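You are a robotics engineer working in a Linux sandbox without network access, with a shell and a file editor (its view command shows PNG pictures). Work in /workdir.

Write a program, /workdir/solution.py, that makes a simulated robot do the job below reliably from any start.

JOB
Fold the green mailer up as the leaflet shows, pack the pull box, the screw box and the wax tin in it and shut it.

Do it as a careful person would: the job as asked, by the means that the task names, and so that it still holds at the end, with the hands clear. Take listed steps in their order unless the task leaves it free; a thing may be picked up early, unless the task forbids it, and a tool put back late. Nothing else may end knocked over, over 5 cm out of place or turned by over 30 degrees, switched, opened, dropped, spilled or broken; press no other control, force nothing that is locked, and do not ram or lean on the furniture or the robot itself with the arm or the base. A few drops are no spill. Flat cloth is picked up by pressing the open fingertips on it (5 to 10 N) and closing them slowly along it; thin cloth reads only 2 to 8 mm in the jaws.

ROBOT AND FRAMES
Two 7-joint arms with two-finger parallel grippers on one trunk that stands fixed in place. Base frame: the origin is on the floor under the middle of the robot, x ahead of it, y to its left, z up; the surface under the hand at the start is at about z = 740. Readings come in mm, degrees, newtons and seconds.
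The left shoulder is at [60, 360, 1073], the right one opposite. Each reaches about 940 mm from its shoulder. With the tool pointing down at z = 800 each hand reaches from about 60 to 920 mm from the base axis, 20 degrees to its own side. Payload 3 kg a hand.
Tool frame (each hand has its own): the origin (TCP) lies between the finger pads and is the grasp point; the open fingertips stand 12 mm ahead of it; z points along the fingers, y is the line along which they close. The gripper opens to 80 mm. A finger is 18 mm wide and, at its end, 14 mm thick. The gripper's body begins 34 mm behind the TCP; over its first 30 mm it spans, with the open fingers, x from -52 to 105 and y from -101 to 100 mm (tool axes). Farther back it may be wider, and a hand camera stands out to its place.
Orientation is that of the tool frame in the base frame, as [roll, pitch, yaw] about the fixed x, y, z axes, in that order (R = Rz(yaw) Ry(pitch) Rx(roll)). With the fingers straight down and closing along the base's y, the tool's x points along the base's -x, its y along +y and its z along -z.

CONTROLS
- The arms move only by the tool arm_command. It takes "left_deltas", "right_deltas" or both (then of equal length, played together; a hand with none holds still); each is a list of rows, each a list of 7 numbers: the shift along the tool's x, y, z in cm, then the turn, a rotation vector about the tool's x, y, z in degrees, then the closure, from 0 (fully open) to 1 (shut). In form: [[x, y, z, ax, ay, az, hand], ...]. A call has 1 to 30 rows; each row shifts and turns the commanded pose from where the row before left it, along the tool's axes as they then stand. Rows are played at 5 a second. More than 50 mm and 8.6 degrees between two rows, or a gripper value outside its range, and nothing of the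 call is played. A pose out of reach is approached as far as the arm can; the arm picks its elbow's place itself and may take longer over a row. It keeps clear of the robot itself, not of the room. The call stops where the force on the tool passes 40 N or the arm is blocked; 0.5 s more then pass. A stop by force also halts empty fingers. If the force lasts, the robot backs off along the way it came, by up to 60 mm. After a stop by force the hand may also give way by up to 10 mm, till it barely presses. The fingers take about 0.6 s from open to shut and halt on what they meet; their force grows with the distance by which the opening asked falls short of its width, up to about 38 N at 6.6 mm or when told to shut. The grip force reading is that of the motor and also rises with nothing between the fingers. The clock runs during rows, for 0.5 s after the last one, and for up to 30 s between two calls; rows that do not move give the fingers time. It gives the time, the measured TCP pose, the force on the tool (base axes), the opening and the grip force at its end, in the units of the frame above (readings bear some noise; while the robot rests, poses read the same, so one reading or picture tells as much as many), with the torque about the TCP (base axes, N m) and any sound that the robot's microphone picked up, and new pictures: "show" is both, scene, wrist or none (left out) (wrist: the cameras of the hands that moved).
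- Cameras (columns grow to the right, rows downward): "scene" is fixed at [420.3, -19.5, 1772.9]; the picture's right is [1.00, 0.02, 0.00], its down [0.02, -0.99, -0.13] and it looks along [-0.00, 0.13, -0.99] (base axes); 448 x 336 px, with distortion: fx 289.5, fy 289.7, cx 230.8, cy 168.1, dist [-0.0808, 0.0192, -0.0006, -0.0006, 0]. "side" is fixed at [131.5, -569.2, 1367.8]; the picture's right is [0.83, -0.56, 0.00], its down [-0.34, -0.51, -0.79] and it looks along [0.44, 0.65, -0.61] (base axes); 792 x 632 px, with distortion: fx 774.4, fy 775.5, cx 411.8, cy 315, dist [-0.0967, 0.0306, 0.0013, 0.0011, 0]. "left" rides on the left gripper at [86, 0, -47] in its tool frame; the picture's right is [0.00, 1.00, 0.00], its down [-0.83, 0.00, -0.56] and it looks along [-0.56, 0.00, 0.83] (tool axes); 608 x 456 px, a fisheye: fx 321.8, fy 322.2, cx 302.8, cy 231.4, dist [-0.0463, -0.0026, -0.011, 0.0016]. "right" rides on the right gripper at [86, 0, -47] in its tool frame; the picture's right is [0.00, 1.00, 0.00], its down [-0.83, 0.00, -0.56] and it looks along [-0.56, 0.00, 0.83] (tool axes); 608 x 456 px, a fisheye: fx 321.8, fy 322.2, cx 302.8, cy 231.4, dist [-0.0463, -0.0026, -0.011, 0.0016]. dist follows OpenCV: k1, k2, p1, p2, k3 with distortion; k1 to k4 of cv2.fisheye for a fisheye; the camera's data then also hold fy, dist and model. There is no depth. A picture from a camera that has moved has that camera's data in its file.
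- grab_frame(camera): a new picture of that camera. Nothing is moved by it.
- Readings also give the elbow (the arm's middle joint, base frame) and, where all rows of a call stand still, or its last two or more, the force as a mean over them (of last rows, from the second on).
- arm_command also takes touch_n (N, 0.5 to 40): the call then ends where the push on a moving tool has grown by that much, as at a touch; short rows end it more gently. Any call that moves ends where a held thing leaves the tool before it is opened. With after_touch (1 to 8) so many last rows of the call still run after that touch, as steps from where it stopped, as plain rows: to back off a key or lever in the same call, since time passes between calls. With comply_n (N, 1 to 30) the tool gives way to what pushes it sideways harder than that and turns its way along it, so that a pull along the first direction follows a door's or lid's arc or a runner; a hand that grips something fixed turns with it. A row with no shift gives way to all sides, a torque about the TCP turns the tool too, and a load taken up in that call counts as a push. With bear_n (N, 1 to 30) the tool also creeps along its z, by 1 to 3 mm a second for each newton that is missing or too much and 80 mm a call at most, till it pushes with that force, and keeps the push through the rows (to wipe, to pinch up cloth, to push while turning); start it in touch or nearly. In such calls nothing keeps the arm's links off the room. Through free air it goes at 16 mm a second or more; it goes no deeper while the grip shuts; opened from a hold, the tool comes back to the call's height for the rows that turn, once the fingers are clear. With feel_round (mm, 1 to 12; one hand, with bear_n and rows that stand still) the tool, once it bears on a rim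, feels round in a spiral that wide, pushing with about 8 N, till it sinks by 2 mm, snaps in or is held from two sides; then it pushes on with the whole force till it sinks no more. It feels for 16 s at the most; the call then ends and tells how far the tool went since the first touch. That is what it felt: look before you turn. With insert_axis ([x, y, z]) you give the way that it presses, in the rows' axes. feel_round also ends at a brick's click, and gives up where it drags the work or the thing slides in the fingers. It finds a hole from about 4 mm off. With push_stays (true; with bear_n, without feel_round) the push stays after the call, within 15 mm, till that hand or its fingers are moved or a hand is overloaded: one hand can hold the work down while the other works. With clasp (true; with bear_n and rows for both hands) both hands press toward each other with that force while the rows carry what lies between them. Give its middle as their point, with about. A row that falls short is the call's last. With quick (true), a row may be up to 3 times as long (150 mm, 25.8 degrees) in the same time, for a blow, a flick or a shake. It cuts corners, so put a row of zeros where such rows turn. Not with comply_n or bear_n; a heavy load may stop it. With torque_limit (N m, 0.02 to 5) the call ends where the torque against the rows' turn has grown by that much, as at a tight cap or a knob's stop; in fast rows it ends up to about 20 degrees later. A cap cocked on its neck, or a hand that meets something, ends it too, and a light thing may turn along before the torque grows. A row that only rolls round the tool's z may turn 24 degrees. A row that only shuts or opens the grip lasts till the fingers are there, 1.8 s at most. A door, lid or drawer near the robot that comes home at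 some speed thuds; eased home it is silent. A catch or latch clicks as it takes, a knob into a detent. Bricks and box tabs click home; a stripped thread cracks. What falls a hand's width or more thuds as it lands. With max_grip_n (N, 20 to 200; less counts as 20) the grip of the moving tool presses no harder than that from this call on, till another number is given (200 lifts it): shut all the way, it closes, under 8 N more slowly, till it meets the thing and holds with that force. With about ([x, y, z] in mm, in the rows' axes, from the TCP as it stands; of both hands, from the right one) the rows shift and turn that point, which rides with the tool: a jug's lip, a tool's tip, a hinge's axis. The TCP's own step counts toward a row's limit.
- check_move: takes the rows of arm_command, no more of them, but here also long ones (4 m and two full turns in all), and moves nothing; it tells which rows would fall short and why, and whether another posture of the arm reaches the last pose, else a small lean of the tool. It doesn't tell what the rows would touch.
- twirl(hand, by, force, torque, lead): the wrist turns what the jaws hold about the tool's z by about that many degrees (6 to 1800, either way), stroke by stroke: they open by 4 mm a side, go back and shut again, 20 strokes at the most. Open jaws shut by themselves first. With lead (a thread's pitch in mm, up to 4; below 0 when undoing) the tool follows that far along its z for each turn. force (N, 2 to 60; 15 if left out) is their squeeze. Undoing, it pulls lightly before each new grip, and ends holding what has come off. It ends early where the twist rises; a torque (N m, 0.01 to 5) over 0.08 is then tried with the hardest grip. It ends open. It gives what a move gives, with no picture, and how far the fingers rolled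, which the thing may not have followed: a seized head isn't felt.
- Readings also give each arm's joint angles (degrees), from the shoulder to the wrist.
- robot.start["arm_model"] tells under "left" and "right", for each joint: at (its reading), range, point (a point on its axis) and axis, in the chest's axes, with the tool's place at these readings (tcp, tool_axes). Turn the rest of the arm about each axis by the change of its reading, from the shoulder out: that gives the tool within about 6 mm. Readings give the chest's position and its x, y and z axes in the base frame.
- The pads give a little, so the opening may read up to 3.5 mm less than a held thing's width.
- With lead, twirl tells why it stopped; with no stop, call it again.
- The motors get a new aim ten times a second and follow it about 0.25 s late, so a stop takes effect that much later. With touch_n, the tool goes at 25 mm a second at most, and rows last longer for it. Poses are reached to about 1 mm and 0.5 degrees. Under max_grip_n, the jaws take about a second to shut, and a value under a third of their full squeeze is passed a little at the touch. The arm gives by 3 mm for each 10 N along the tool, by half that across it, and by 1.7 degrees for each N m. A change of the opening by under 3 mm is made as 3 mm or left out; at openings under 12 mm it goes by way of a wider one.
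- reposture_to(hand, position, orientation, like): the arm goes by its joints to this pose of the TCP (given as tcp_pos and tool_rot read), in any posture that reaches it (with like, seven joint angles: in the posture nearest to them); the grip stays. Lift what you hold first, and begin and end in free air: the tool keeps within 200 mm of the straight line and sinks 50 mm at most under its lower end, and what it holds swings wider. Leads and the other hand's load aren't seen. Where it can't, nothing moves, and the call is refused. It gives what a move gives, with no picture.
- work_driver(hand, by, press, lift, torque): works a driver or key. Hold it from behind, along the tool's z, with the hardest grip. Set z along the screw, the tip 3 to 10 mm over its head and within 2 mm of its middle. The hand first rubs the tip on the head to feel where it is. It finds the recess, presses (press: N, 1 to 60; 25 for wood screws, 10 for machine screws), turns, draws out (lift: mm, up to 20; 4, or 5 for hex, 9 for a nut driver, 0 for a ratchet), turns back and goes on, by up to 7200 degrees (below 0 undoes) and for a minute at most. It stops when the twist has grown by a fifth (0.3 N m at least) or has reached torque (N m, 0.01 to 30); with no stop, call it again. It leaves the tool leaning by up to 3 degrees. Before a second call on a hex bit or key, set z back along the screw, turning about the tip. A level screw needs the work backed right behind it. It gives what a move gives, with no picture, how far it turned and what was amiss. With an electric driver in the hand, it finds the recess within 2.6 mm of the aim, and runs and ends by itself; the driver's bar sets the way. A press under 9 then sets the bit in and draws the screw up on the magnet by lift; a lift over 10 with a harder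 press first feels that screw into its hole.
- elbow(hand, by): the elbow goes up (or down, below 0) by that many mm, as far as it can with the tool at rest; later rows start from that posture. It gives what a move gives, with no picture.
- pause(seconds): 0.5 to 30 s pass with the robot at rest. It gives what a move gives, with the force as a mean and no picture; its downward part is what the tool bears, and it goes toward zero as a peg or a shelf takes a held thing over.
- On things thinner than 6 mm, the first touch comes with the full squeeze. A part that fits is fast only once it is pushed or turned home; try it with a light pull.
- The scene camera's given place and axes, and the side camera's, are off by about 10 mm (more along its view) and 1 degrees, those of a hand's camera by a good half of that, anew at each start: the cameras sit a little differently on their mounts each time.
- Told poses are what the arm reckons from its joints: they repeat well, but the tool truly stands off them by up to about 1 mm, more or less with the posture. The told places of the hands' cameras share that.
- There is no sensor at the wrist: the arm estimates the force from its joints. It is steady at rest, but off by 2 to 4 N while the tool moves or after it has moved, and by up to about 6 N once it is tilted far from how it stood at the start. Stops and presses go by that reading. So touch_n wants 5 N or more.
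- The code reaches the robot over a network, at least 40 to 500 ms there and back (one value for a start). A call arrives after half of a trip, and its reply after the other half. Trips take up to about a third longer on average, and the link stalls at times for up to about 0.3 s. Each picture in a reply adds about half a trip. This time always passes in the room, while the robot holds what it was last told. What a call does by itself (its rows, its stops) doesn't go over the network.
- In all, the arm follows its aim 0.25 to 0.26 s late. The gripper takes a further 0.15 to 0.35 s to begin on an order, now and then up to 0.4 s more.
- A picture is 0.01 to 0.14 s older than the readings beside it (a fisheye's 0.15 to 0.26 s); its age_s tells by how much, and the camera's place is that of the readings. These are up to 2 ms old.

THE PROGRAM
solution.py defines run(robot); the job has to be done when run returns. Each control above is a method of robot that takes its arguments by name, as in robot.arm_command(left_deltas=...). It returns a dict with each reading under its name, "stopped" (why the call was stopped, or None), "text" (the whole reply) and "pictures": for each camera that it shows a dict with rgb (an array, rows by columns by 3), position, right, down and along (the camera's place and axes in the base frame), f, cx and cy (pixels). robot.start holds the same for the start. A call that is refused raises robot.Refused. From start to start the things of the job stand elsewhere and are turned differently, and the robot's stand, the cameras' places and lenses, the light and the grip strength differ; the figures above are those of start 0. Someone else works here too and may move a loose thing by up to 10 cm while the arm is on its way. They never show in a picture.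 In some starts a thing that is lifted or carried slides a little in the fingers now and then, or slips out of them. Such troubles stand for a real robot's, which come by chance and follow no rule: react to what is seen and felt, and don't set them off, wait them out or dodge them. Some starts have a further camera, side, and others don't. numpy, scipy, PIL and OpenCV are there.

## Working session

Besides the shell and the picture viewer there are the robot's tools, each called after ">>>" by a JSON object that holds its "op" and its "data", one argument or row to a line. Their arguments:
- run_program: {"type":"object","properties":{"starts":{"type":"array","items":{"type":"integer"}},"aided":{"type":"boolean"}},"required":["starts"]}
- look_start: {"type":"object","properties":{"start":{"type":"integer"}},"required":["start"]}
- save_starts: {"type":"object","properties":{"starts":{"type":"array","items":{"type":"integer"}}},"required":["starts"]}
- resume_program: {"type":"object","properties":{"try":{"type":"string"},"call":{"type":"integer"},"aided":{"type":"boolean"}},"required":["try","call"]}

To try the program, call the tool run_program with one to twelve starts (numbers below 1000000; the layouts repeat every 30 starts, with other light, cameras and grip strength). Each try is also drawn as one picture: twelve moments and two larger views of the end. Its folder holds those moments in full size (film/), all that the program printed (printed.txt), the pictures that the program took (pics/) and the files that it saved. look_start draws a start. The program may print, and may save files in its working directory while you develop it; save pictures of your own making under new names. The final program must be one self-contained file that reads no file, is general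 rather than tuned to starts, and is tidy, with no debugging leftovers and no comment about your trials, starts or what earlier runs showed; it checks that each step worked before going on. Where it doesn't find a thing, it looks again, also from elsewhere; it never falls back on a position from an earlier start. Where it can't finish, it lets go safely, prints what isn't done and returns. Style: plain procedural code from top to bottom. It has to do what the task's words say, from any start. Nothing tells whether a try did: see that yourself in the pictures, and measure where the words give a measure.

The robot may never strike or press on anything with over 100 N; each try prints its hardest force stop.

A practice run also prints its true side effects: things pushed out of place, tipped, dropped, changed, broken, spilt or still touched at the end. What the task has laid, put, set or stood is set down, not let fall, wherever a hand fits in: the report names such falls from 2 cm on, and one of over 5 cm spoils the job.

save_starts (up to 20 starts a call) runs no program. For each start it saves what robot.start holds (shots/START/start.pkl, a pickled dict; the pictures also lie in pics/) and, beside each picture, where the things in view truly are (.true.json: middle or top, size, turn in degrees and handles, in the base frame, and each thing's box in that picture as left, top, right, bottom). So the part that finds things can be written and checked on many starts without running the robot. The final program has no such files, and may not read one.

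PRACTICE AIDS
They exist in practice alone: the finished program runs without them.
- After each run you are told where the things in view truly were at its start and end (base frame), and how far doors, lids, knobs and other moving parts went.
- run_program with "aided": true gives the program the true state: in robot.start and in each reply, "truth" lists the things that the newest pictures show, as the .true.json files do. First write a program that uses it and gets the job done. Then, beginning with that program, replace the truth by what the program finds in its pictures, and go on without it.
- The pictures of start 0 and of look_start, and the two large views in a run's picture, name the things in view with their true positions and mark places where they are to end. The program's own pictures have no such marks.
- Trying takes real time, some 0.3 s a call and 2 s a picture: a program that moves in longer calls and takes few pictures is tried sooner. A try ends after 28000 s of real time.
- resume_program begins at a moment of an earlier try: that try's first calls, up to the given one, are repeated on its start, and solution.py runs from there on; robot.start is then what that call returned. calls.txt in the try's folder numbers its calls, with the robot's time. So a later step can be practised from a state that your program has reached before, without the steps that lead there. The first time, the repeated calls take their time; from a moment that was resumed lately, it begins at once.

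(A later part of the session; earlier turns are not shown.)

>>> {"op": "run_program", "data": {
  "starts": [110,111,112,113,114,115,116,117,118,119,120,121]
}}

```text
start 110: the program ran to its end; ended at 1324 s after 507 calls; force stops 0; side effects: none; picture: runs/084_start110/film.png
truly, at the start (base frame, mm): green mailer middle [454.0, 64.0, 741.0], turned -88.0 degrees; pull box middle [593.0, 388.0, 753.0], turned -99.0 degrees; green mailer inside top [458.0, 64.0, 743.0], turned -88.0 degrees; screw box middle [516.0, -310.0, 748.0], turned -80.0 degrees; wax tin middle [627.0, -297.0, 749.0], turned -83.0 degrees; green mailer left back ear middle [534.0, 182.0, 741.0], turned to 0.0 degrees (shut 90.0, open 0.0); green mailer left lid wing middle [621.0, 174.0, 741.0], turned to 0.0 degrees (shut 90.0, open 0.0); green mailer left outer wall middle [450.0, 187.0, 741.0], turned to -0.0 degrees (shut 90.0, open 0.0); green mailer back wall middle [540.0, 67.0, 741.0], turned to -0.0 degrees (shut 90.0, open 0.0); green mailer left wall top middle [448.0, 220.0, 741.0], turned to 0.0 degrees (shut 90.0, open 0.0); green mailer lid middle [625.0, 70.0, 741.0], turned to -0.0 degrees (shut 90.0, open 0.0); green mailer left inner wall middle [447.0, 252.0, 741.0], turned to 0.0 degrees (shut 90.0, open 0.0); green mailer right inner wall middle [461.0, -124.0, 741.0], turned to 0.0 degrees (shut 90.0, open 0.0); green mailer left front ear middle [365.0, 176.0, 741.0], turned to -0.0 degrees (shut 90.0, open 0.0); green mailer right wall top middle [460.0, -92.0, 741.0], turned to 0.0 degrees (shut 90.0, open 0.0); green mailer tuck flap middle [705.0, 74.0, 741.0], turned to -0.0 degrees (shut 90.0, open 0.0)
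truly, at the end (base frame, mm): green mailer middle [448.0, 0.0, 741.0], turned -89.0 degrees; pull box middle [479.0, -1.0, 756.0], turned 91.0 degrees; green mailer inside top [452.0, 0.0, 743.0], turned -89.0 degrees; screw box middle [436.0, 27.0, 751.0], turned -89.0 degrees; wax tin middle [429.0, -32.0, 752.0], turned -123.0 degrees; green mailer right wall top middle [450.0, -91.0, 800.0], turned to 92.6 degrees (shut 90.0, open 0.0); green mailer left wall top middle [447.0, 90.0, 800.0], turned to 91.9 degrees (shut 90.0, open 0.0); green mailer right outer wall middle [450.0, -94.0, 771.0], turned to 89.5 degrees (shut 90.0, open 0.0); green mailer left outer wall middle [447.0, 93.0, 771.0], turned to 89.5 degrees (shut 90.0, open 0.0); green mailer right lid wing middle [450.0, -83.0, 777.0], turned to 89.0 degrees (shut 90.0, open 0.0); green mailer right inner wall middle [450.0, -87.0, 771.0], turned to 86.7 degrees (shut 90.0, open 0.0); green mailer right front ear middle [418.0, -91.0, 770.0], turned to 89.5 degrees (shut 90.0, open 0.0); green mailer left lid wing middle [448.0, 82.0, 777.0], turned to 89.0 degrees (shut 90.0, open 0.0); green mailer left inner wall middle [447.0, 86.0, 771.0], turned to 87.4 degrees (shut 90.0, open 0.0); green mailer left back ear middle [478.0, 90.0, 769.0], turned to 89.5 degrees (shut 90.0, open 0.0); green mailer right back ear middle [481.0, -90.0, 769.0], turned to 89.5 degrees (shut 90.0, open 0.0)
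truly, parts that move: green mailer left back ear turns from 90 (shut) to 0 (open) degrees: 0 at the start, -0.1 to 136.1 on the way, 89.5 at the end; green mailer left lid wing turns from 90 (shut) to 0 (open) degrees: 0 at the start, 0 to 149.2 on the way, 89 at the end; green mailer left outer wall turns from 90 (shut) to 0 (open) degrees: -0 at the start, -1 to 90.5 on the way, 89.5 at the end; green mailer back wall turns from 90 (shut) to 0 (open) degrees: -0 at the start, -0 to 137.7 on the way, 91 at the end; green mailer left wall top turns from 90 (shut) to 0 (open) degrees: 0 at the start, -0.5 to 98.2 on the way, 91.9 at the end; green mailer lid turns from 90 (shut) to 0 (open) degrees: -0 at the start, -108 to 91.4 on the way, 91.4 at the end; green mailer left inner wall turns from 90 (shut) to 0 (open) degrees: 0 at the start, -0.6 to 107.3 on the way, 87.4 at the end; green mailer right inner wall turns from 90 (shut) to 0 (open) degrees: 0 at the start, 0 to 100.8 on the way, 86.7 at the end
Could not pack the wax tin: stopped in row 4 (right hand): the held thing left the tool; the commanded pose is now the measured one
ok

start 111: the program ran to its end; ended at 1110 s after 486 calls; force stops 0; side effects: none; picture: runs/084_start111/film.png
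truly, at the start (base frame, mm): green mailer middle [453.0, 147.0, 741.0], turned -58.0 degrees; pull box middle [617.0, 445.0, 753.0], turned -144.0 degrees; green mailer inside top [457.0, 149.0, 743.0], turned -58.0 degrees; screw box middle [492.0, -188.0, 748.0], turned -61.0 degrees; wax tin middle [616.0, -192.0, 749.0], turned -64.0 degrees; green mailer left lid wing middle [543.0, 325.0, 741.0], turned to 0.0 degrees (shut 90.0, open 0.0); green mailer left back ear middle [464.0, 289.0, 741.0], turned to 0.0 degrees (shut 90.0, open 0.0); green mailer lid middle [598.0, 237.0, 741.0], turned to -0.0 degrees (shut 90.0, open 0.0); green mailer left outer wall middle [388.0, 251.0, 741.0], turned to -0.0 degrees (shut 90.0, open 0.0); green mailer left wall top middle [371.0, 279.0, 741.0], turned to 0.0 degrees (shut 90.0, open 0.0); green mailer back wall middle [526.0, 192.0, 741.0], turned to -0.0 degrees (shut 90.0, open 0.0); green mailer left inner wall middle [353.0, 306.0, 741.0], turned to 0.0 degrees (shut 90.0, open 0.0); green mailer tuck flap middle [666.0, 280.0, 741.0], turned to -0.0 degrees (shut 90.0, open 0.0); green mailer left front ear middle [321.0, 199.0, 741.0], turned to -0.0 degrees (shut 90.0, open 0.0); green mailer right lid wing middle [653.0, 150.0, 741.0], turned to 0.0 degrees (shut 90.0, open 0.0); green mailer right inner wall middle [553.0, -13.0, 741.0], turned to 0.0 degrees (shut 90.0, open 0.0)
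truly, at the end (base frame, mm): green mailer middle [449.0, -2.0, 741.0], turned -89.0 degrees; pull box middle [479.0, -2.0, 756.0], turned 91.0 degrees; green mailer inside top [453.0, -2.0, 743.0], turned -89.0 degrees; screw box middle [435.0, 25.0, 751.0], turned -90.0 degrees; wax tin middle [429.0, -34.0, 752.0], turned -95.0 degrees; green mailer right wall top middle [451.0, -92.0, 800.0], turned to 92.6 degrees (shut 90.0, open 0.0); green mailer left wall top middle [448.0, 88.0, 801.0], turned to 90.3 degrees (shut 90.0, open 0.0); green mailer right outer wall middle [451.0, -96.0, 771.0], turned to 89.5 degrees (shut 90.0, open 0.0); green mailer left outer wall middle [448.0, 91.0, 771.0], turned to 89.5 degrees (shut 90.0, open 0.0); green mailer right lid wing middle [451.0, -84.0, 776.0], turned to 89.0 degrees (shut 90.0, open 0.0); green mailer right front ear middle [419.0, -93.0, 770.0], turned to 89.5 degrees (shut 90.0, open 0.0); green mailer right inner wall middle [451.0, -88.0, 771.0], turned to 86.7 degrees (shut 90.0, open 0.0); green mailer right back ear middle [482.0, -92.0, 769.0], turned to 89.5 degrees (shut 90.0, open 0.0); green mailer left lid wing middle [449.0, 80.0, 777.0], turned to 89.0 degrees (shut 90.0, open 0.0); green mailer left inner wall middle [448.0, 84.0, 771.0], turned to 89.0 degrees (shut 90.0, open 0.0); green mailer left back ear middle [479.0, 89.0, 769.0], turned to 89.5 degrees (shut 90.0, open 0.0)
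truly, parts that move: green mailer left lid wing turns from 90 (shut) to 0 (open) degrees: 0 at the start, 0 to 148 on the way, 89 at the end; green mailer left back ear turns from 90 (shut) to 0 (open) degrees: 0 at the start, 0 to 135.4 on the way, 89.5 at the end; green mailer lid turns from 90 (shut) to 0 (open) degrees: -0 at the start, -108 to 91.3 on the way, 91.3 at the end; green mailer left outer wall turns from 90 (shut) to 0 (open) degrees: -0 at the start, -1 to 90.5 on the way, 89.5 at the end; green mailer left wall top turns from 90 (shut) to 0 (open) degrees: 0 at the start, 0 to 98.4 on the way, 90.3 at the end; green mailer back wall turns from 90 (shut) to 0 (open) degrees: -0 at the start, -0 to 137.5 on the way, 91.1 at the end; green mailer left inner wall turns from 90 (shut) to 0 (open) degrees: 0 at the start, 0 to 109 on the way, 89 at the end; green mailer tuck flap turns from 90 (shut) to 0 (open) degrees: -0 at the start, -0 to 109 on the way, 88.2 at the end
Could not clear the space round it: the fingers missed the wax tin
ok

start 112: the program ran to its end; ended at 1137 s after 487 calls; force stops 0; side effects: none; picture: runs/084_start112/film.png
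truly, at the start (base frame, mm): green mailer middle [372.0, -127.0, 741.0], turned -82.0 degrees; pull box middle [573.0, 185.0, 753.0], turned 116.0 degrees; green mailer inside top [376.0, -127.0, 743.0], turned -82.0 degrees; screw box middle [465.0, -359.0, 748.0], turned -121.0 degrees; wax tin middle [591.0, -409.0, 749.0], turned -86.0 degrees; green mailer right inner wall middle [397.0, -314.0, 741.0], turned to 0.0 degrees (shut 90.0, open 0.0); green mailer right wall top middle [393.0, -282.0, 741.0], turned to 0.0 degrees (shut 90.0, open 0.0); green mailer left back ear middle [441.0, -2.0, 741.0], turned to 0.0 degrees (shut 90.0, open 0.0); green mailer left lid wing middle [529.0, -2.0, 741.0], turned to 0.0 degrees (shut 90.0, open 0.0); green mailer right outer wall middle [389.0, -249.0, 741.0], turned to -0.0 degrees (shut 90.0, open 0.0); green mailer right back ear middle [471.0, -230.0, 741.0], turned to 0.0 degrees (shut 90.0, open 0.0); green mailer left wall top middle [352.0, 27.0, 741.0], turned to 0.0 degrees (shut 90.0, open 0.0); green mailer left outer wall middle [356.0, -5.0, 741.0], turned to -0.0 degrees (shut 90.0, open 0.0); green mailer left inner wall middle [348.0, 59.0, 741.0], turned to 0.0 degrees (shut 90.0, open 0.0); green mailer right front ear middle [304.0, -252.0, 741.0], turned to -0.0 degrees (shut 90.0, open 0.0); green mailer lid middle [541.0, -105.0, 741.0], turned to -0.0 degrees (shut 90.0, open 0.0)
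truly, at the end (base frame, mm): green mailer middle [447.0, -1.0, 741.0], turned -90.0 degrees; pull box middle [477.0, -2.0, 756.0], turned 90.0 degrees; green mailer inside top [451.0, -1.0, 743.0], turned -90.0 degrees; screw box middle [435.0, 25.0, 751.0], turned -90.0 degrees; green mailer right wall top middle [448.0, -92.0, 800.0], turned to 92.7 degrees (shut 90.0, open 0.0); green mailer left wall top middle [447.0, 89.0, 800.0], turned to 91.5 degrees (shut 90.0, open 0.0); green mailer right outer wall middle [448.0, -95.0, 771.0], turned to 89.5 degrees (shut 90.0, open 0.0); green mailer left outer wall middle [447.0, 92.0, 771.0], turned to 89.5 degrees (shut 90.0, open 0.0); green mailer right lid wing middle [448.0, -84.0, 776.0], turned to 89.0 degrees (shut 90.0, open 0.0); green mailer right inner wall middle [448.0, -88.0, 771.0], turned to 86.6 degrees (shut 90.0, open 0.0); green mailer right front ear middle [416.0, -92.0, 770.0], turned to 89.5 degrees (shut 90.0, open 0.0); green mailer right back ear middle [479.0, -91.0, 769.0], turned to 89.5 degrees (shut 90.0, open 0.0); green mailer left lid wing middle [447.0, 81.0, 777.0], turned to 89.0 degrees (shut 90.0, open 0.0); green mailer left inner wall middle [447.0, 85.0, 771.0], turned to 87.8 degrees (shut 90.0, open 0.0); green mailer left back ear middle [478.0, 89.0, 769.0], turned to 89.5 degrees (shut 90.0, open 0.0); green mailer left front ear middle [415.0, 89.0, 770.0], turned to 89.5 degrees (shut 90.0, open 0.0)
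truly, parts that move: green mailer right inner wall turns from 90 (shut) to 0 (open) degrees: 0 at the start, -0.1 to 108.6 on the way, 86.6 at the end; green mailer right wall top turns from 90 (shut) to 0 (open) degrees: 0 at the start, -0.1 to 98.1 on the way, 92.7 at the end; green mailer left back ear turns from 90 (shut) to 0 (open) degrees: 0 at the start, 0 to 135.4 on the way, 89.5 at the end; green mailer left lid wing turns from 90 (shut) to 0 (open) degrees: 0 at the start, 0 to 149.3 on the way, 89 at the end; green mailer right outer wall turns from 90 (shut) to 0 (open) degrees: -0 at the start, -2.9 to 90.4 on the way, 89.5 at the end; green mailer right back ear turns from 90 (shut) to 0 (open) degrees: 0 at the start, -0.1 to 146.9 on the way, 89.5 at the end; green mailer left wall top turns from 90 (shut) to 0 (open) degrees: 0 at the start, 0 to 98.1 on the way, 91.5 at the end; green mailer left outer wall turns from 90 (shut) to 0 (open) degrees: -0 at the start, -1 to 90.4 on the way, 89.5 at the end
ok

start 113: the program ran to its end; ended at 1108 s after 468 calls; force stops 0; side effects: none; picture: runs/084_start113/film.png
truly, at the start (base frame, mm): green mailer middle [401.0, 143.0, 741.0], turned -124.0 degrees; pull box middle [463.0, 473.0, 753.0], turned 74.0 degrees; green mailer inside top [405.0, 141.0, 743.0], turned -124.0 degrees; screw box middle [408.0, -155.0, 748.0], turned -56.0 degrees; wax tin middle [493.0, -192.0, 749.0], turned -94.0 degrees; green mailer left inner wall middle [508.0, 299.0, 741.0], turned to 0.0 degrees (shut 90.0, open 0.0); green mailer left wall top middle [489.0, 272.0, 741.0], turned to 0.0 degrees (shut 90.0, open 0.0); green mailer left front ear middle [396.0, 286.0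, 741.0], turned to -0.0 degrees (shut 90.0, open 0.0); green mailer left outer wall middle [471.0, 245.0, 741.0], turned to -0.0 degrees (shut 90.0, open 0.0); green mailer left back ear middle [536.0, 190.0, 741.0], turned to 0.0 degrees (shut 90.0, open 0.0); green mailer tuck flap middle [609.0, 1.0, 741.0], turned to -0.0 degrees (shut 90.0, open 0.0); green mailer right lid wing middle [484.0, -39.0, 741.0], turned to 0.0 degrees (shut 90.0, open 0.0); green mailer front wall middle [331.0, 192.0, 741.0], turned to 0.0 degrees (shut 90.0, open 0.0); green mailer lid middle [542.0, 47.0, 741.0], turned to -0.0 degrees (shut 90.0, open 0.0); green mailer left lid wing middle [601.0, 132.0, 741.0], turned to 0.0 degrees (shut 90.0, open 0.0); mailer leaflet middle [825.0, 117.0, 873.0], turned -82.0 degrees
truly, at the end (base frame, mm): green mailer middle [450.0, -1.0, 741.0], turned -89.0 degrees; pull box middle [480.0, -1.0, 756.0], turned 91.0 degrees; green mailer inside top [454.0, -1.0, 743.0], turned -89.0 degrees; screw box middle [435.0, 26.0, 751.0], turned -90.0 degrees; wax tin middle [431.0, -33.0, 752.0], turned -123.0 degrees; green mailer right wall top middle [451.0, -91.0, 800.0], turned to 93.2 degrees (shut 90.0, open 0.0); green mailer left wall top middle [448.0, 89.0, 800.0], turned to 90.7 degrees (shut 90.0, open 0.0); green mailer right outer wall middle [451.0, -94.0, 771.0], turned to 89.5 degrees (shut 90.0, open 0.0); green mailer left outer wall middle [448.0, 93.0, 771.0], turned to 89.5 degrees (shut 90.0, open 0.0); green mailer right lid wing middle [452.0, -83.0, 776.0], turned to 89.0 degrees (shut 90.0, open 0.0); green mailer right front ear middle [419.0, -91.0, 770.0], turned to 89.5 degrees (shut 90.0, open 0.0); green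 mailer right inner wall middle [451.0, -87.0, 771.0], turned to 86.1 degrees (shut 90.0, open 0.0); green mailer right back ear middle [482.0, -90.0, 769.0], turned to 89.5 degrees (shut 90.0, open 0.0); green mailer left lid wing middle [449.0, 82.0, 777.0], turned to 89.0 degrees (shut 90.0, open 0.0); green mailer left inner wall middle [448.0, 86.0, 771.0], turned to 88.6 degrees (shut 90.0, open 0.0); green mailer left back ear middle [479.0, 90.0, 769.0], turned to 89.5 degrees (shut 90.0, open 0.0)
truly, parts that move: green mailer left inner wall turns from 90 (shut) to 0 (open) degrees: 0 at the start, 0 to 109.5 on the way, 88.6 at the end; green mailer left wall top turns from 90 (shut) to 0 (open) degrees: 0 at the start, 0 to 98.2 on the way, 90.7 at the end; green mailer left front ear turns from 90 (shut) to 0 (open) degrees: -0 at the start, -47.5 to 144.4 on the way, 89.5 at the end; green mailer left outer wall turns from 90 (shut) to 0 (open) degrees: -0 at the start, -1 to 90.5 on the way, 89.5 at the end; green mailer left back ear turns from 90 (shut) to 0 (open) degrees: 0 at the start, 0 to 137.1 on the way, 89.5 at the end; green mailer tuck flap turns from 90 (shut) to 0 (open) degrees: -0 at the start, -0 to 109 on the way, 88.2 at the end; green mailer right lid wing turns from 90 (shut) to 0 (open) degrees: 0 at the start, 0 to 148.3 on the way, 89 at the end; green mailer front wall turns from 90 (shut) to 0 (open) degrees: 0 at the start, -7.2 to 151.6 on the way, 89.3 at the end
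ok

start 114: the program ran to its end; ended at 1251 s after 485 calls; force stops 0; side effects: none; picture: runs/084_start114/film.png
truly, at the start (base frame, mm): green mailer middle [440.0, 10.0, 741.0], turned -126.0 degrees; pull box middle [587.0, 313.0, 753.0], turned 147.0 degrees; green mailer inside top [444.0, 7.0, 743.0], turned -126.0 degrees; screw box middle [487.0, -327.0, 748.0], turned -101.0 degrees; wax tin middle [628.0, -272.0, 749.0], turned -83.0 degrees; green mailer tuck flap middle [645.0, -136.0, 741.0], turned to -0.0 degrees (shut 90.0, open 0.0); green mailer right lid wing middle [519.0, -174.0, 741.0], turned to 0.0 degrees (shut 90.0, open 0.0); green mailer left inner wall middle [550.0, 163.0, 741.0], turned to 0.0 degrees (shut 90.0, open 0.0); green mailer left wall top middle [531.0, 136.0, 741.0], turned to 0.0 degrees (shut 90.0, open 0.0); green mailer left outer wall middle [512.0, 110.0, 741.0], turned to -0.0 degrees (shut 90.0, open 0.0); green mailer lid middle [579.0, -90.0, 741.0], turned to -0.0 degrees (shut 90.0, open 0.0); green mailer left front ear middle [438.0, 152.0, 741.0], turned to -0.0 degrees (shut 90.0, open 0.0); green mailer left back ear middle [576.0, 54.0, 741.0], turned to 0.0 degrees (shut 90.0, open 0.0); green mailer right back ear middle [442.0, -133.0, 741.0], turned to 0.0 degrees (shut 90.0, open 0.0); green mailer back wall middle [510.0, -41.0, 741.0], turned to -0.0 degrees (shut 90.0, open 0.0); green mailer front wall middle [371.0, 59.0, 741.0], turned to 0.0 degrees (shut 90.0, open 0.0)
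truly, at the end (base frame, mm): green mailer middle [448.0, -3.0, 741.0], turned -89.0 degrees; pull box middle [478.0, -3.0, 756.0], turned 90.0 degrees; green mailer inside top [452.0, -3.0, 743.0], turned -89.0 degrees; screw box middle [434.0, 24.0, 751.0], turned -91.0 degrees; wax tin middle [430.0, -35.0, 752.0], turned -113.0 degrees; green mailer right wall top middle [449.0, -93.0, 800.0], turned to 92.9 degrees (shut 90.0, open 0.0); green mailer left wall top middle [447.0, 88.0, 800.0], turned to 91.0 degrees (shut 90.0, open 0.0); green mailer right outer wall middle [449.0, -96.0, 771.0], turned to 89.5 degrees (shut 90.0, open 0.0); green mailer left outer wall middle [447.0, 91.0, 771.0], turned to 89.5 degrees (shut 90.0, open 0.0); green mailer right lid wing middle [450.0, -85.0, 776.0], turned to 89.3 degrees (shut 90.0, open 0.0); green mailer right inner wall middle [449.0, -89.0, 771.0], turned to 86.4 degrees (shut 90.0, open 0.0); green mailer right front ear middle [417.0, -93.0, 770.0], turned to 89.5 degrees (shut 90.0, open 0.0); green mailer right back ear middle [480.0, -93.0, 769.0], turned to 89.5 degrees (shut 90.0, open 0.0); green mailer left inner wall middle [447.0, 84.0, 771.0], turned to 88.3 degrees (shut 90.0, open 0.0); green mailer left back ear middle [478.0, 88.0, 769.0], turned to 89.5 degrees (shut 90.0, open 0.0); green mailer left lid wing middle [448.0, 79.0, 777.0], turned to 89.6 degrees (shut 90.0, open 0.0)
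truly, parts that move: green mailer tuck flap turns from 90 (shut) to 0 (open) degrees: -0 at the start, -0 to 108.8 on the way, 88.1 at the end; green mailer right lid wing turns from 90 (shut) to 0 (open) degrees: 0 at the start, 0 to 149.9 on the way, 89.3 at the end; green mailer left inner wall turns from 90 (shut) to 0 (open) degrees: 0 at the start, 0 to 108.6 on the way, 88.3 at the end; green mailer left wall top turns from 90 (shut) to 0 (open) degrees: 0 at the start, 0 to 98.1 on the way, 91 at the end; green mailer left outer wall turns from 90 (shut) to 0 (open) degrees: -0 at the start, -1 to 90.5 on the way, 89.5 at the end; green mailer lid turns from 90 (shut) to 0 (open) degrees: -0 at the start, -107.3 to 91.4 on the way, 91.4 at the end; green mailer left front ear turns from 90 (shut) to 0 (open) degrees: -0 at the start, -48.5 to 144.4 on the way, 89.5 at the end; green mailer left back ear turns from 90 (shut) to 0 (open) degrees: 0 at the start, -0.1 to 136.6 on the way, 89.5 at the end
ok

start 115: the program ran to its end; ended at 1164 s after 532 calls; force stops 0; side effects: none; picture: runs/084_start115/film.png
truly, at the start (base frame, mm): green mailer middle [421.0, -119.0, 741.0], turned -57.0 degrees; pull box middle [504.0, 176.0, 753.0], turned -177.0 degrees; green mailer inside top [425.0, -117.0, 743.0], turned -57.0 degrees; screw box middle [429.0, -419.0, 748.0], turned -97.0 degrees; wax tin middle [496.0, -374.0, 749.0], turned -107.0 degrees; green mailer tuck flap middle [633.0, 17.0, 741.0], turned to -0.0 degrees (shut 90.0, open 0.0); green mailer lid middle [565.0, -27.0, 741.0], turned to -0.0 degrees (shut 90.0, open 0.0); green mailer left lid wing middle [509.0, 61.0, 741.0], turned to 0.0 degrees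 (shut 90.0, open 0.0); green mailer back wall middle [494.0, -72.0, 741.0], turned to -0.0 degrees (shut 90.0, open 0.0); green mailer left back ear middle [431.0, 24.0, 741.0], turned to 0.0 degrees (shut 90.0, open 0.0); green mailer right lid wing middle [622.0, -113.0, 741.0], turned to 0.0 degrees (shut 90.0, open 0.0); green mailer right front ear middle [412.0, -261.0, 741.0], turned to -0.0 degrees (shut 90.0, open 0.0); mailer leaflet middle [851.0, -13.0, 873.0], turned -102.0 degrees; green mailer right back ear middle [555.0, -170.0, 741.0], turned to 0.0 degrees (shut 90.0, open 0.0); green mailer right inner wall middle [523.0, -277.0, 741.0], turned to 0.0 degrees (shut 90.0, open 0.0); green mailer right wall top middle [506.0, -250.0, 741.0], turned to 0.0 degrees (shut 90.0, open 0.0)
truly, at the end (base frame, mm): green mailer middle [448.0, -2.0, 741.0], turned -90.0 degrees; pull box middle [479.0, -1.0, 756.0], turned 90.0 degrees; green mailer inside top [452.0, -2.0, 743.0], turned -90.0 degrees; screw box middle [435.0, 27.0, 751.0], turned -90.0 degrees; wax tin middle [427.0, -32.0, 752.0], turned -136.0 degrees; green mailer right wall top middle [449.0, -92.0, 800.0], turned to 92.5 degrees (shut 90.0, open 0.0); green mailer left wall top middle [448.0, 89.0, 800.0], turned to 91.7 degrees (shut 90.0, open 0.0); green mailer right outer wall middle [449.0, -95.0, 771.0], turned to 89.5 degrees (shut 90.0, open 0.0); green mailer left outer wall middle [448.0, 92.0, 771.0], turned to 89.5 degrees (shut 90.0, open 0.0); green mailer right lid wing middle [450.0, -84.0, 776.0], turned to 89.1 degrees (shut 90.0, open 0.0); green mailer right inner wall middle [449.0, -88.0, 771.0], turned to 86.8 degrees (shut 90.0, open 0.0); green mailer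 right front ear middle [417.0, -92.0, 770.0], turned to 89.5 degrees (shut 90.0, open 0.0); green mailer right back ear middle [480.0, -92.0, 769.0], turned to 89.5 degrees (shut 90.0, open 0.0); green mailer left lid wing middle [449.0, 81.0, 777.0], turned to 89.0 degrees (shut 90.0, open 0.0); green mailer left inner wall middle [448.0, 85.0, 771.0], turned to 87.6 degrees (shut 90.0, open 0.0); green mailer left back ear middle [479.0, 89.0, 769.0], turned to 89.5 degrees (shut 90.0, open 0.0)
truly, parts that move: green mailer tuck flap turns from 90 (shut) to 0 (open) degrees: -0 at the start, -0.4 to 108.6 on the way, 88.2 at the end; green mailer lid turns from 90 (shut) to 0 (open) degrees: -0 at the start, -108.6 to 91.4 on the way, 91.4 at the end; green mailer left lid wing turns from 90 (shut) to 0 (open) degrees: 0 at the start, 0 to 149.1 on the way, 89 at the end; green mailer back wall turns from 90 (shut) to 0 (open) degrees: -0 at the start, -0 to 137.7 on the way, 91 at the end; green mailer left back ear turns from 90 (shut) to 0 (open) degrees: 0 at the start, 0 to 135.3 on the way, 89.5 at the end; green mailer right lid wing turns from 90 (shut) to 0 (open) degrees: 0 at the start, 0 to 149.9 on the way, 89.1 at the end; green mailer right front ear turns from 90 (shut) to 0 (open) degrees: -0 at the start, -49.2 to 146.7 on the way, 89.5 at the end; green mailer right back ear turns from 90 (shut) to 0 (open) degrees: 0 at the start, -0.2 to 146.8 on the way, 89.5 at the end
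Could not clear the space round it: stopped in row 5 (left hand): the held thing left the tool; the commanded pose is now the measured one
Could not clear the space round it: stopped in row 7 (left hand): the held thing left the tool; the commanded pose is now the measured one
ok

start 116: the program ran to its end; ended at 1239 s after 565 calls; force stops 2, the hardest at 40 N; side effects: none; picture: runs/084_start116/film.png
truly, at the start (base frame, mm): green mailer middle [382.0, -146.0, 741.0], turned -125.0 degrees; pull box middle [461.0, 260.0, 753.0], turned -4.0 degrees; green mailer inside top [386.0, -148.0, 743.0], turned -125.0 degrees; screw box middle [406.0, -407.0, 748.0], turned -91.0 degrees; wax tin middle [522.0, -408.0, 749.0], turned -72.0 degrees; green mailer right lid wing middle [462.0, -329.0, 741.0], turned to 0.0 degrees (shut 90.0, open 0.0); green mailer right back ear middle [385.0, -288.0, 741.0], turned to 0.0 degrees (shut 90.0, open 0.0); green mailer lid middle [522.0, -244.0, 741.0], turned to -0.0 degrees (shut 90.0, open 0.0); green mailer tuck flap middle [588.0, -291.0, 741.0], turned to -0.0 degrees (shut 90.0, open 0.0); green mailer left front ear middle [380.0, -3.0, 741.0], turned to -0.0 degrees (shut 90.0, open 0.0); green mailer back wall middle [453.0, -195.0, 741.0], turned to -0.0 degrees (shut 90.0, open 0.0); green mailer right wall top middle [292.0, -273.0, 741.0], turned to 0.0 degrees (shut 90.0, open 0.0); green mailer right inner wall middle [274.0, -299.0, 741.0], turned to 0.0 degrees (shut 90.0, open 0.0); green mailer right outer wall middle [311.0, -246.0, 741.0], turned to -0.0 degrees (shut 90.0, open 0.0); green mailer left wall top middle [472.0, -18.0, 741.0], turned to 0.0 degrees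 (shut 90.0, open 0.0); green mailer left inner wall middle [491.0, 8.0, 741.0], turned to 0.0 degrees (shut 90.0, open 0.0)
truly, at the end (base frame, mm): green mailer middle [448.0, -3.0, 741.0], turned -89.0 degrees; pull box middle [479.0, -3.0, 756.0], turned -89.0 degrees; green mailer inside top [452.0, -3.0, 743.0], turned -89.0 degrees; screw box middle [433.0, 25.0, 751.0], turned -90.0 degrees; wax tin middle [428.0, -34.0, 752.0], turned -98.0 degrees; green mailer right wall top middle [450.0, -93.0, 800.0], turned to 93.2 degrees (shut 90.0, open 0.0); green mailer left wall top middle [447.0, 88.0, 801.0], turned to 90.3 degrees (shut 90.0, open 0.0); green mailer right outer wall middle [450.0, -96.0, 771.0], turned to 89.5 degrees (shut 90.0, open 0.0); green mailer left outer wall middle [447.0, 91.0, 771.0], turned to 89.5 degrees (shut 90.0, open 0.0); green mailer right lid wing middle [450.0, -85.0, 776.0], turned to 89.0 degrees (shut 90.0, open 0.0); green mailer right front ear middle [418.0, -93.0, 770.0], turned to 89.5 degrees (shut 90.0, open 0.0); green mailer right inner wall middle [450.0, -89.0, 771.0], turned to 86.1 degrees (shut 90.0, open 0.0); green mailer right back ear middle [481.0, -92.0, 769.0], turned to 89.5 degrees (shut 90.0, open 0.0); green mailer left lid wing middle [448.0, 80.0, 777.0], turned to 89.0 degrees (shut 90.0, open 0.0); green mailer left inner wall middle [447.0, 84.0, 771.0], turned to 89.0 degrees (shut 90.0, open 0.0); green mailer left back ear middle [478.0, 88.0, 769.0], turned to 89.5 degrees (shut 90.0, open 0.0)
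truly, parts that move: green mailer right lid wing turns from 90 (shut) to 0 (open) degrees: 0 at the start, 0 to 147.9 on the way, 89 at the end; green mailer right back ear turns from 90 (shut) to 0 (open) degrees: 0 at the start, -0.2 to 146.8 on the way, 89.5 at the end; green mailer lid turns from 90 (shut) to 0 (open) degrees: -0 at the start, -108.9 to 91.3 on the way, 91.3 at the end; green mailer tuck flap turns from 90 (shut) to 0 (open) degrees: -0 at the start, -0 to 109.1 on the way, 88.2 at the end; green mailer left front ear turns from 90 (shut) to 0 (open) degrees: -0 at the start, -48.2 to 147.3 on the way, 89.5 at the end; green mailer back wall turns from 90 (shut) to 0 (open) degrees: -0 at the start, -0 to 137.7 on the way, 91.1 at the end; green mailer right wall top turns from 90 (shut) to 0 (open) degrees: 0 at the start, -0.8 to 98.1 on the way, 93.2 at the end; green mailer right inner wall turns from 90 (shut) to 0 (open) degrees: 0 at the start, -0.9 to 102.6 on the way, 86.1 at the end
Could not clear the space round it: stopped in row 4 (right hand): the held thing left the tool; the commanded pose is now the measured one
ok

start 117: the program ran to its end; ended at 1228 s after 485 calls; force stops 0; side effects: none; picture: runs/084_start117/film.png
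truly, at the start (base frame, mm): green mailer middle [489.0, 20.0, 741.0], turned -83.0 degrees; pull box middle [583.0, 362.0, 753.0], turned 29.0 degrees; green mailer inside top [493.0, 21.0, 743.0], turned -83.0 degrees; screw box middle [514.0, -280.0, 748.0], turned -102.0 degrees; wax tin middle [613.0, -270.0, 749.0], turned -86.0 degrees; green mailer left lid wing middle [647.0, 143.0, 741.0], turned to 0.0 degrees (shut 90.0, open 0.0); green mailer left back ear middle [559.0, 144.0, 741.0], turned to 0.0 degrees (shut 90.0, open 0.0); green mailer right inner wall middle [511.0, -167.0, 741.0], turned to 0.0 degrees (shut 90.0, open 0.0); green mailer right wall top middle [507.0, -135.0, 741.0], turned to 0.0 degrees (shut 90.0, open 0.0); green mailer right outer wall middle [503.0, -102.0, 741.0], turned to -0.0 degrees (shut 90.0, open 0.0); green mailer lid middle [658.0, 40.0, 741.0], turned to -0.0 degrees (shut 90.0, open 0.0); green mailer left wall top middle [470.0, 175.0, 741.0], turned to 0.0 degrees (shut 90.0, open 0.0); green mailer left outer wall middle [474.0, 142.0, 741.0], turned to -0.0 degrees (shut 90.0, open 0.0); green mailer right front ear middle [418.0, -104.0, 741.0], turned to -0.0 degrees (shut 90.0, open 0.0); green mailer left inner wall middle [467.0, 207.0, 741.0], turned to 0.0 degrees (shut 90.0, open 0.0); green mailer back wall middle [574.0, 30.0, 741.0], turned to -0.0 degrees (shut 90.0, open 0.0)
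truly, at the end (base frame, mm): green mailer middle [448.0, 0.0, 741.0], turned -89.0 degrees; pull box middle [478.0, 1.0, 756.0], turned -89.0 degrees; green mailer inside top [452.0, 0.0, 743.0], turned -89.0 degrees; screw box middle [435.0, 27.0, 751.0], turned -89.0 degrees; wax tin middle [428.0, -32.0, 752.0], turned -116.0 degrees; green mailer right wall top middle [449.0, -90.0, 800.0], turned to 92.8 degrees (shut 90.0, open 0.0); green mailer left wall top middle [447.0, 90.0, 800.0], turned to 91.6 degrees (shut 90.0, open 0.0); green mailer right outer wall middle [449.0, -94.0, 771.0], turned to 89.5 degrees (shut 90.0, open 0.0); green mailer left outer wall middle [447.0, 93.0, 771.0], turned to 89.5 degrees (shut 90.0, open 0.0); green mailer right lid wing middle [450.0, -82.0, 776.0], turned to 89.0 degrees (shut 90.0, open 0.0); green mailer left lid wing middle [447.0, 82.0, 777.0], turned to 89.0 degrees (shut 90.0, open 0.0); green mailer right inner wall middle [449.0, -86.0, 771.0], turned to 86.5 degrees (shut 90.0, open 0.0); green mailer right front ear middle [417.0, -91.0, 770.0], turned to 89.5 degrees (shut 90.0, open 0.0); green mailer left back ear middle [478.0, 90.0, 769.0], turned to 89.5 degrees (shut 90.0, open 0.0); green mailer left inner wall middle [447.0, 86.0, 771.0], turned to 87.7 degrees (shut 90.0, open 0.0); green mailer right back ear middle [480.0, -90.0, 769.0], turned to 89.5 degrees (shut 90.0, open 0.0)
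truly, parts that move: green mailer left lid wing turns from 90 (shut) to 0 (open) degrees: 0 at the start, 0 to 147.8 on the way, 89 at the end; green mailer left back ear turns from 90 (shut) to 0 (open) degrees: 0 at the start, 0 to 139 on the way, 89.5 at the end; green mailer right inner wall turns from 90 (shut) to 0 (open) degrees: 0 at the start, -0.7 to 109.9 on the way, 86.5 at the end; green mailer right wall top turns from 90 (shut) to 0 (open) degrees: 0 at the start, -0.7 to 98.3 on the way, 92.8 at the end; green mailer right outer wall turns from 90 (shut) to 0 (open) degrees: -0 at the start, -2.4 to 90.4 on the way, 89.5 at the end; green mailer lid turns from 90 (shut) to 0 (open) degrees: -0 at the start, -108 to 91.4 on the way, 91.4 at the end; green mailer left wall top turns from 90 (shut) to 0 (open) degrees: 0 at the start, 0 to 98.1 on the way, 91.6 at the end; green mailer left outer wall turns from 90 (shut) to 0 (open) degrees: -0 at the start, -1 to 90.5 on the way, 89.5 at the end
ok

start 118: the program ran to its end; ended at 1323 s after 492 calls; force stops 0; side effects: none; picture: runs/084_start118/film.png
truly, at the start (base frame, mm): green mailer middle [512.0, 138.0, 741.0], turned -60.0 degrees; pull box middle [578.0, 398.0, 753.0], turned 44.0 degrees; green mailer inside top [516.0, 140.0, 743.0], turned -60.0 degrees; screw box middle [492.0, -210.0, 748.0], turned -60.0 degrees; wax tin middle [645.0, -240.0, 749.0], turned -106.0 degrees; green mailer left back ear middle [527.0, 280.0, 741.0], turned to 0.0 degrees (shut 90.0, open 0.0); green mailer left outer wall middle [450.0, 244.0, 741.0], turned to -0.0 degrees (shut 90.0, open 0.0); green mailer left wall top middle [434.0, 272.0, 741.0], turned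 to 0.0 degrees (shut 90.0, open 0.0); green mailer left lid wing middle [608.0, 314.0, 741.0], turned to 0.0 degrees (shut 90.0, open 0.0); green mailer left inner wall middle [417.0, 300.0, 741.0], turned to 0.0 degrees (shut 90.0, open 0.0); green mailer back wall middle [587.0, 181.0, 741.0], turned to -0.0 degrees (shut 90.0, open 0.0); green mailer lid middle [659.0, 224.0, 741.0], turned to -0.0 degrees (shut 90.0, open 0.0); green mailer left front ear middle [381.0, 194.0, 741.0], turned to -0.0 degrees (shut 90.0, open 0.0); green mailer right front ear middle [497.0, -4.0, 741.0], turned to -0.0 degrees (shut 90.0, open 0.0); green mailer right inner wall middle [607.0, -25.0, 741.0], turned to 0.0 degrees (shut 90.0, open 0.0); green mailer front wall middle [438.0, 94.0, 741.0], turned to 0.0 degrees (shut 90.0, open 0.0)
truly, at the end (base frame, mm): green mailer middle [448.0, -2.0, 741.0], turned -90.0 degrees; pull box middle [479.0, 1.0, 756.0], turned -90.0 degrees; screw box middle [434.0, 26.0, 751.0], turned -91.0 degrees; wax tin middle [428.0, -32.0, 752.0], turned -135.0 degrees; green mailer right wall top middle [449.0, -92.0, 800.0], turned to 93.6 degrees (shut 90.0, open 0.0); green mailer left wall top middle [448.0, 88.0, 800.0], turned to 91.2 degrees (shut 90.0, open 0.0); green mailer right outer wall middle [449.0, -96.0, 771.0], turned to 89.5 degrees (shut 90.0, open 0.0); green mailer left outer wall middle [448.0, 91.0, 771.0], turned to 89.5 degrees (shut 90.0, open 0.0); green mailer right lid wing middle [449.0, -84.0, 776.0], turned to 89.0 degrees (shut 90.0, open 0.0); green mailer right inner wall middle [449.0, -88.0, 771.0], turned to 85.7 degrees (shut 90.0, open 0.0); green mailer right front ear middle [417.0, -92.0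, 770.0], turned to 89.5 degrees (shut 90.0, open 0.0); green mailer right back ear middle [480.0, -92.0, 769.0], turned to 89.5 degrees (shut 90.0, open 0.0); green mailer left lid wing middle [449.0, 80.0, 777.0], turned to 89.0 degrees (shut 90.0, open 0.0); green mailer left inner wall middle [448.0, 84.0, 771.0], turned to 88.1 degrees (shut 90.0, open 0.0); green mailer left back ear middle [479.0, 88.0, 769.0], turned to 89.5 degrees (shut 90.0, open 0.0); green mailer left front ear middle [416.0, 88.0, 770.0], turned to 89.5 degrees (shut 90.0, open 0.0)
truly, parts that move: green mailer left back ear turns from 90 (shut) to 0 (open) degrees: 0 at the start, -0.1 to 136.4 on the way, 89.5 at the end; green mailer left outer wall turns from 90 (shut) to 0 (open) degrees: -0 at the start, -1 to 90.5 on the way, 89.5 at the end; green mailer left wall top turns from 90 (shut) to 0 (open) degrees: 0 at the start, 0 to 98.1 on the way, 91.2 at the end; green mailer left lid wing turns from 90 (shut) to 0 (open) degrees: 0 at the start, 0 to 147.6 on the way, 89 at the end; green mailer left inner wall turns from 90 (shut) to 0 (open) degrees: 0 at the start, 0 to 106.9 on the way, 88.1 at the end; green mailer back wall turns from 90 (shut) to 0 (open) degrees: -0 at the start, -0 to 137.8 on the way, 91 at the end; green mailer lid turns from 90 (shut) to 0 (open) degrees: -0 at the start, -108.9 to 91.4 on the way, 91.4 at the end; green mailer left front ear turns from 90 (shut) to 0 (open) degrees: -0 at the start, -49.9 to 145.3 on the way, 89.5 at the end
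ok

start 119: the program ran to its end; ended at 1253 s after 504 calls; force stops 0; side effects: none; picture: runs/084_start119/film.png
truly, at the start (base frame, mm): green mailer middle [427.0, -127.0, 741.0], turned -77.0 degrees; pull box middle [527.0, 225.0, 753.0], turned 112.0 degrees; green mailer inside top [431.0, -126.0, 743.0], turned -77.0 degrees; screw box middle [464.0, -397.0, 748.0], turned -86.0 degrees; wax tin middle [531.0, -396.0, 749.0], turned -80.0 degrees; green mailer left lid wing middle [572.0, 11.0, 741.0], turned to 0.0 degrees (shut 90.0, open 0.0); green mailer tuck flap middle [672.0, -72.0, 741.0], turned to -0.0 degrees (shut 90.0, open 0.0); green mailer lid middle [593.0, -90.0, 741.0], turned to -0.0 degrees (shut 90.0, open 0.0); green mailer left back ear middle [485.0, 4.0, 741.0], turned to 0.0 degrees (shut 90.0, open 0.0); mailer leaflet middle [869.0, -18.0, 873.0], turned -88.0 degrees; green mailer back wall middle [511.0, -108.0, 741.0], turned to -0.0 degrees (shut 90.0, open 0.0); green mailer right lid wing middle [617.0, -191.0, 741.0], turned to 0.0 degrees (shut 90.0, open 0.0); green mailer left outer wall middle [400.0, -7.0, 741.0], turned to -0.0 degrees (shut 90.0, open 0.0); green mailer left wall top middle [393.0, 25.0, 741.0], turned to 0.0 degrees (shut 90.0, open 0.0); green mailer right back ear middle [535.0, -221.0, 741.0], turned to 0.0 degrees (shut 90.0, open 0.0); green mailer left inner wall middle [386.0, 57.0, 741.0], turned to 0.0 degrees (shut 90.0, open 0.0)
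truly, at the end (base frame, mm): green mailer middle [449.0, -1.0, 741.0], turned -90.0 degrees; pull box middle [479.0, -1.0, 756.0], turned 90.0 degrees; green mailer inside top [453.0, -1.0, 743.0], turned -90.0 degrees; screw box middle [436.0, 27.0, 751.0], turned -91.0 degrees; wax tin middle [429.0, -32.0, 752.0], turned -110.0 degrees; green mailer right wall top middle [450.0, -91.0, 800.0], turned to 93.1 degrees (shut 90.0, open 0.0); green mailer left wall top middle [448.0, 89.0, 800.0], turned to 91.3 degrees (shut 90.0, open 0.0); green mailer right outer wall middle [450.0, -94.0, 771.0], turned to 89.5 degrees (shut 90.0, open 0.0); green mailer left outer wall middle [448.0, 93.0, 771.0], turned to 89.5 degrees (shut 90.0, open 0.0); green mailer right lid wing middle [450.0, -83.0, 776.0], turned to 89.0 degrees (shut 90.0, open 0.0); green mailer right inner wall middle [450.0, -87.0, 771.0], turned to 86.2 degrees (shut 90.0, open 0.0); green mailer right front ear middle [418.0, -91.0, 770.0], turned to 89.5 degrees (shut 90.0, open 0.0); green mailer left lid wing middle [449.0, 81.0, 777.0], turned to 89.0 degrees (shut 90.0, open 0.0); green mailer right back ear middle [481.0, -91.0, 769.0], turned to 89.5 degrees (shut 90.0, open 0.0); green mailer left inner wall middle [448.0, 85.0, 771.0], turned to 88.0 degrees (shut 90.0, open 0.0); green mailer left back ear middle [479.0, 89.0, 769.0], turned to 89.5 degrees (shut 90.0, open 0.0)
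truly, parts that move: green mailer left lid wing turns from 90 (shut) to 0 (open) degrees: 0 at the start, 0 to 148.7 on the way, 89 at the end; green mailer tuck flap turns from 90 (shut) to 0 (open) degrees: -0 at the start, -0.2 to 109.3 on the way, 88.3 at the end; green mailer lid turns from 90 (shut) to 0 (open) degrees: -0 at the start, -108.7 to 91.3 on the way, 91.3 at the end; green mailer left back ear turns from 90 (shut) to 0 (open) degrees: 0 at the start, 0 to 137.5 on the way, 89.5 at the end; green mailer back wall turns from 90 (shut) to 0 (open) degrees: -0 at the start, -0 to 137.9 on the way, 91.1 at the end; green mailer right lid wing turns from 90 (shut) to 0 (open) degrees: 0 at the start, 0 to 147.8 on the way, 89 at the end; green mailer left outer wall turns from 90 (shut) to 0 (open) degrees: -0 at the start, -1 to 90.4 on the way, 89.5 at the end; green mailer left wall top turns from 90 (shut) to 0 (open) degrees: 0 at the start, 0 to 98.1 on the way, 91.3 at the end
ok

start 120: the program ran to its end; ended at 1090 s after 483 calls; force stops 0; side effects: none; picture: runs/084_start120/film.png
truly, at the start (base frame, mm): green mailer middle [371.0, 56.0, 741.0], turned -104.0 degrees; pull box middle [474.0, 386.0, 753.0], turned -145.0 degrees; green mailer inside top [375.0, 56.0, 743.0], turned -104.0 degrees; screw box middle [386.0, -200.0, 748.0], turned -69.0 degrees; wax tin middle [499.0, -234.0, 749.0], turned -90.0 degrees; green mailer right lid wing middle [513.0, -85.0, 741.0], turned to 0.0 degrees (shut 90.0, open 0.0); green mailer tuck flap middle [615.0, -3.0, 741.0], turned to -0.0 degrees (shut 90.0, open 0.0); green mailer left inner wall middle [416.0, 239.0, 741.0], turned to 0.0 degrees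 (shut 90.0, open 0.0); green mailer left wall top middle [408.0, 208.0, 741.0], turned to 0.0 degrees (shut 90.0, open 0.0); green mailer left back ear middle [481.0, 148.0, 741.0], turned to 0.0 degrees (shut 90.0, open 0.0); green mailer left outer wall middle [400.0, 176.0, 741.0], turned to -0.0 degrees (shut 90.0, open 0.0); green mailer lid middle [537.0, 16.0, 741.0], turned to -0.0 degrees (shut 90.0, open 0.0); green mailer right back ear middle [426.0, -75.0, 741.0], turned to 0.0 degrees (shut 90.0, open 0.0); green mailer left lid wing middle [562.0, 116.0, 741.0], turned to 0.0 degrees (shut 90.0, open 0.0); green mailer left front ear middle [316.0, 188.0, 741.0], turned to -0.0 degrees (shut 90.0, open 0.0); green mailer back wall middle [455.0, 36.0, 741.0], turned to -0.0 degrees (shut 90.0, open 0.0)
truly, at the end (base frame, mm): green mailer middle [447.0, -1.0, 741.0], turned -90.0 degrees; pull box middle [477.0, -1.0, 756.0], turned 90.0 degrees; green mailer inside top [451.0, -1.0, 743.0], turned -90.0 degrees; screw box middle [434.0, 26.0, 751.0], turned -91.0 degrees; wax tin middle [429.0, -32.0, 752.0], turned -120.0 degrees; green mailer right wall top middle [447.0, -91.0, 800.0], turned to 93.0 degrees (shut 90.0, open 0.0); green mailer left wall top middle [447.0, 90.0, 801.0], turned to 90.4 degrees (shut 90.0, open 0.0); green mailer right outer wall middle [447.0, -94.0, 771.0], turned to 89.5 degrees (shut 90.0, open 0.0); green mailer left outer wall middle [447.0, 93.0, 771.0], turned to 89.5 degrees (shut 90.0, open 0.0); green mailer right lid wing middle [448.0, -83.0, 776.0], turned to 89.0 degrees (shut 90.0, open 0.0); green mailer right inner wall middle [447.0, -87.0, 771.0], turned to 86.3 degrees (shut 90.0, open 0.0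); green mailer left lid wing middle [448.0, 82.0, 777.0], turned to 89.0 degrees (shut 90.0, open 0.0); green mailer right back ear middle [478.0, -91.0, 769.0], turned to 89.5 degrees (shut 90.0, open 0.0); green mailer left inner wall middle [447.0, 86.0, 771.0], turned to 88.9 degrees (shut 90.0, open 0.0); green mailer right front ear middle [415.0, -91.0, 770.0], turned to 89.5 degrees (shut 90.0, open 0.0); green mailer left back ear middle [478.0, 89.0, 769.0], turned to 89.5 degrees (shut 90.0, open 0.0)
truly, parts that move: green mailer right lid wing turns from 90 (shut) to 0 (open) degrees: 0 at the start, 0 to 147.9 on the way, 89 at the end; green mailer tuck flap turns from 90 (shut) to 0 (open) degrees: -0 at the start, -0 to 108.8 on the way, 88.2 at the end; green mailer left inner wall turns from 90 (shut) to 0 (open) degrees: 0 at the start, -0.8 to 111 on the way, 88.9 at the end; green mailer left wall top turns from 90 (shut) to 0 (open) degrees: 0 at the start, -0.6 to 98.7 on the way, 90.4 at the end; green mailer left back ear turns from 90 (shut) to 0 (open) degrees: 0 at the start, -0.1 to 137.1 on the way, 89.5 at the end; green mailer left outer wall turns from 90 (shut) to 0 (open) degrees: -0 at the start, -1 to 90.5 on the way, 89.5 at the end; green mailer lid turns from 90 (shut) to 0 (open) degrees: -0 at the start, -107.8 to 91.4 on the way, 91.4 at the end; green mailer right back ear turns from 90 (shut) to 0 (open) degrees: 0 at the start, -0.2 to 147.7 on the way, 89.5 at the end
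ok

start 121: the program ran to its end; ended at 1189 s after 484 calls; force stops 0; side effects: none; picture: runs/084_start121/film.png
truly, at the start (base frame, mm): green mailer middle [431.0, 91.0, 741.0], turned -60.0 degrees; pull box middle [583.0, 342.0, 753.0], turned 145.0 degrees; green mailer inside top [435.0, 93.0, 743.0], turned -60.0 degrees; screw box middle [496.0, -276.0, 748.0], turned -105.0 degrees; wax tin middle [602.0, -302.0, 749.0], turned -73.0 degrees; green mailer tuck flap middle [649.0, 216.0, 741.0], turned to -0.0 degrees (shut 90.0, open 0.0); green mailer lid middle [579.0, 175.0, 741.0], turned to -0.0 degrees (shut 90.0, open 0.0); green mailer left lid wing middle [529.0, 266.0, 741.0], turned to 0.0 degrees (shut 90.0, open 0.0); green mailer right inner wall middle [525.0, -73.0, 741.0], turned to 0.0 degrees (shut 90.0, open 0.0); green mailer back wall middle [506.0, 134.0, 741.0], turned to -0.0 degrees (shut 90.0, open 0.0); green mailer left back ear middle [448.0, 232.0, 741.0], turned to 0.0 degrees (shut 90.0, open 0.0); green mailer right lid wing middle [632.0, 86.0, 741.0], turned to 0.0 degrees (shut 90.0, open 0.0); green mailer right wall top middle [509.0, -45.0, 741.0], turned to 0.0 degrees (shut 90.0, open 0.0); green mailer right front ear middle [415.0, -51.0, 741.0], turned to -0.0 degrees (shut 90.0, open 0.0); green mailer right outer wall middle [493.0, -16.0, 741.0], turned to -0.0 degrees (shut 90.0, open 0.0); green mailer right back ear middle [562.0, 33.0, 741.0], turned to 0.0 degrees (shut 90.0, open 0.0)
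truly, at the end (base frame, mm): green mailer middle [450.0, -1.0, 741.0], turned -89.0 degrees; pull box middle [479.0, 0.0, 756.0], turned 90.0 degrees; green mailer inside top [454.0, -1.0, 743.0], turned -89.0 degrees; screw box middle [437.0, 25.0, 751.0], turned -90.0 degrees; wax tin middle [430.0, -33.0, 752.0], turned -102.0 degrees; green mailer right wall top middle [451.0, -91.0, 800.0], turned to 92.9 degrees (shut 90.0, open 0.0); green mailer left wall top middle [448.0, 89.0, 800.0], turned to 91.3 degrees (shut 90.0, open 0.0); green mailer right outer wall middle [451.0, -95.0, 771.0], turned to 89.5 degrees (shut 90.0, open 0.0); green mailer left outer wall middle [448.0, 92.0, 771.0], turned to 89.5 degrees (shut 90.0, open 0.0); green mailer right lid wing middle [451.0, -83.0, 776.0], turned to 89.0 degrees (shut 90.0, open 0.0); green mailer right front ear middle [419.0, -92.0, 770.0], turned to 89.5 degrees (shut 90.0, open 0.0); green mailer right inner wall middle [451.0, -87.0, 771.0], turned to 86.4 degrees (shut 90.0, open 0.0); green mailer left lid wing middle [449.0, 81.0, 777.0], turned to 89.0 degrees (shut 90.0, open 0.0); green mailer left inner wall middle [449.0, 85.0, 771.0], turned to 88.0 degrees (shut 90.0, open 0.0); green mailer right back ear middle [482.0, -91.0, 769.0], turned to 89.5 degrees (shut 90.0, open 0.0); green mailer left back ear middle [480.0, 89.0, 769.0], turned to 89.5 degrees (shut 90.0, open 0.0)
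truly, parts that move: green mailer tuck flap turns from 90 (shut) to 0 (open) degrees: -0 at the start, -3 to 109.2 on the way, 88.2 at the end; green mailer lid turns from 90 (shut) to 0 (open) degrees: -0 at the start, -108.7 to 91.4 on the way, 91.4 at the end; green mailer left lid wing turns from 90 (shut) to 0 (open) degrees: 0 at the start, 0 to 146.3 on the way, 89 at the end; green mailer right inner wall turns from 90 (shut) to 0 (open) degrees: 0 at the start, -0.8 to 102.1 on the way, 86.4 at the end; green mailer back wall turns from 90 (shut) to 0 (open) degrees: -0 at the start, -0 to 137.8 on the way, 91 at the end; green mailer left back ear turns from 90 (shut) to 0 (open) degrees: 0 at the start, -0.1 to 135.3 on the way, 89.5 at the end; green mailer right lid wing turns from 90 (shut) to 0 (open) degrees: 0 at the start, 0 to 148.1 on the way, 89 at the end; green mailer right wall top turns from 90 (shut) to 0 (open) degrees: 0 at the start, -0.7 to 98.2 on the way, 92.9 at the end
ok
```

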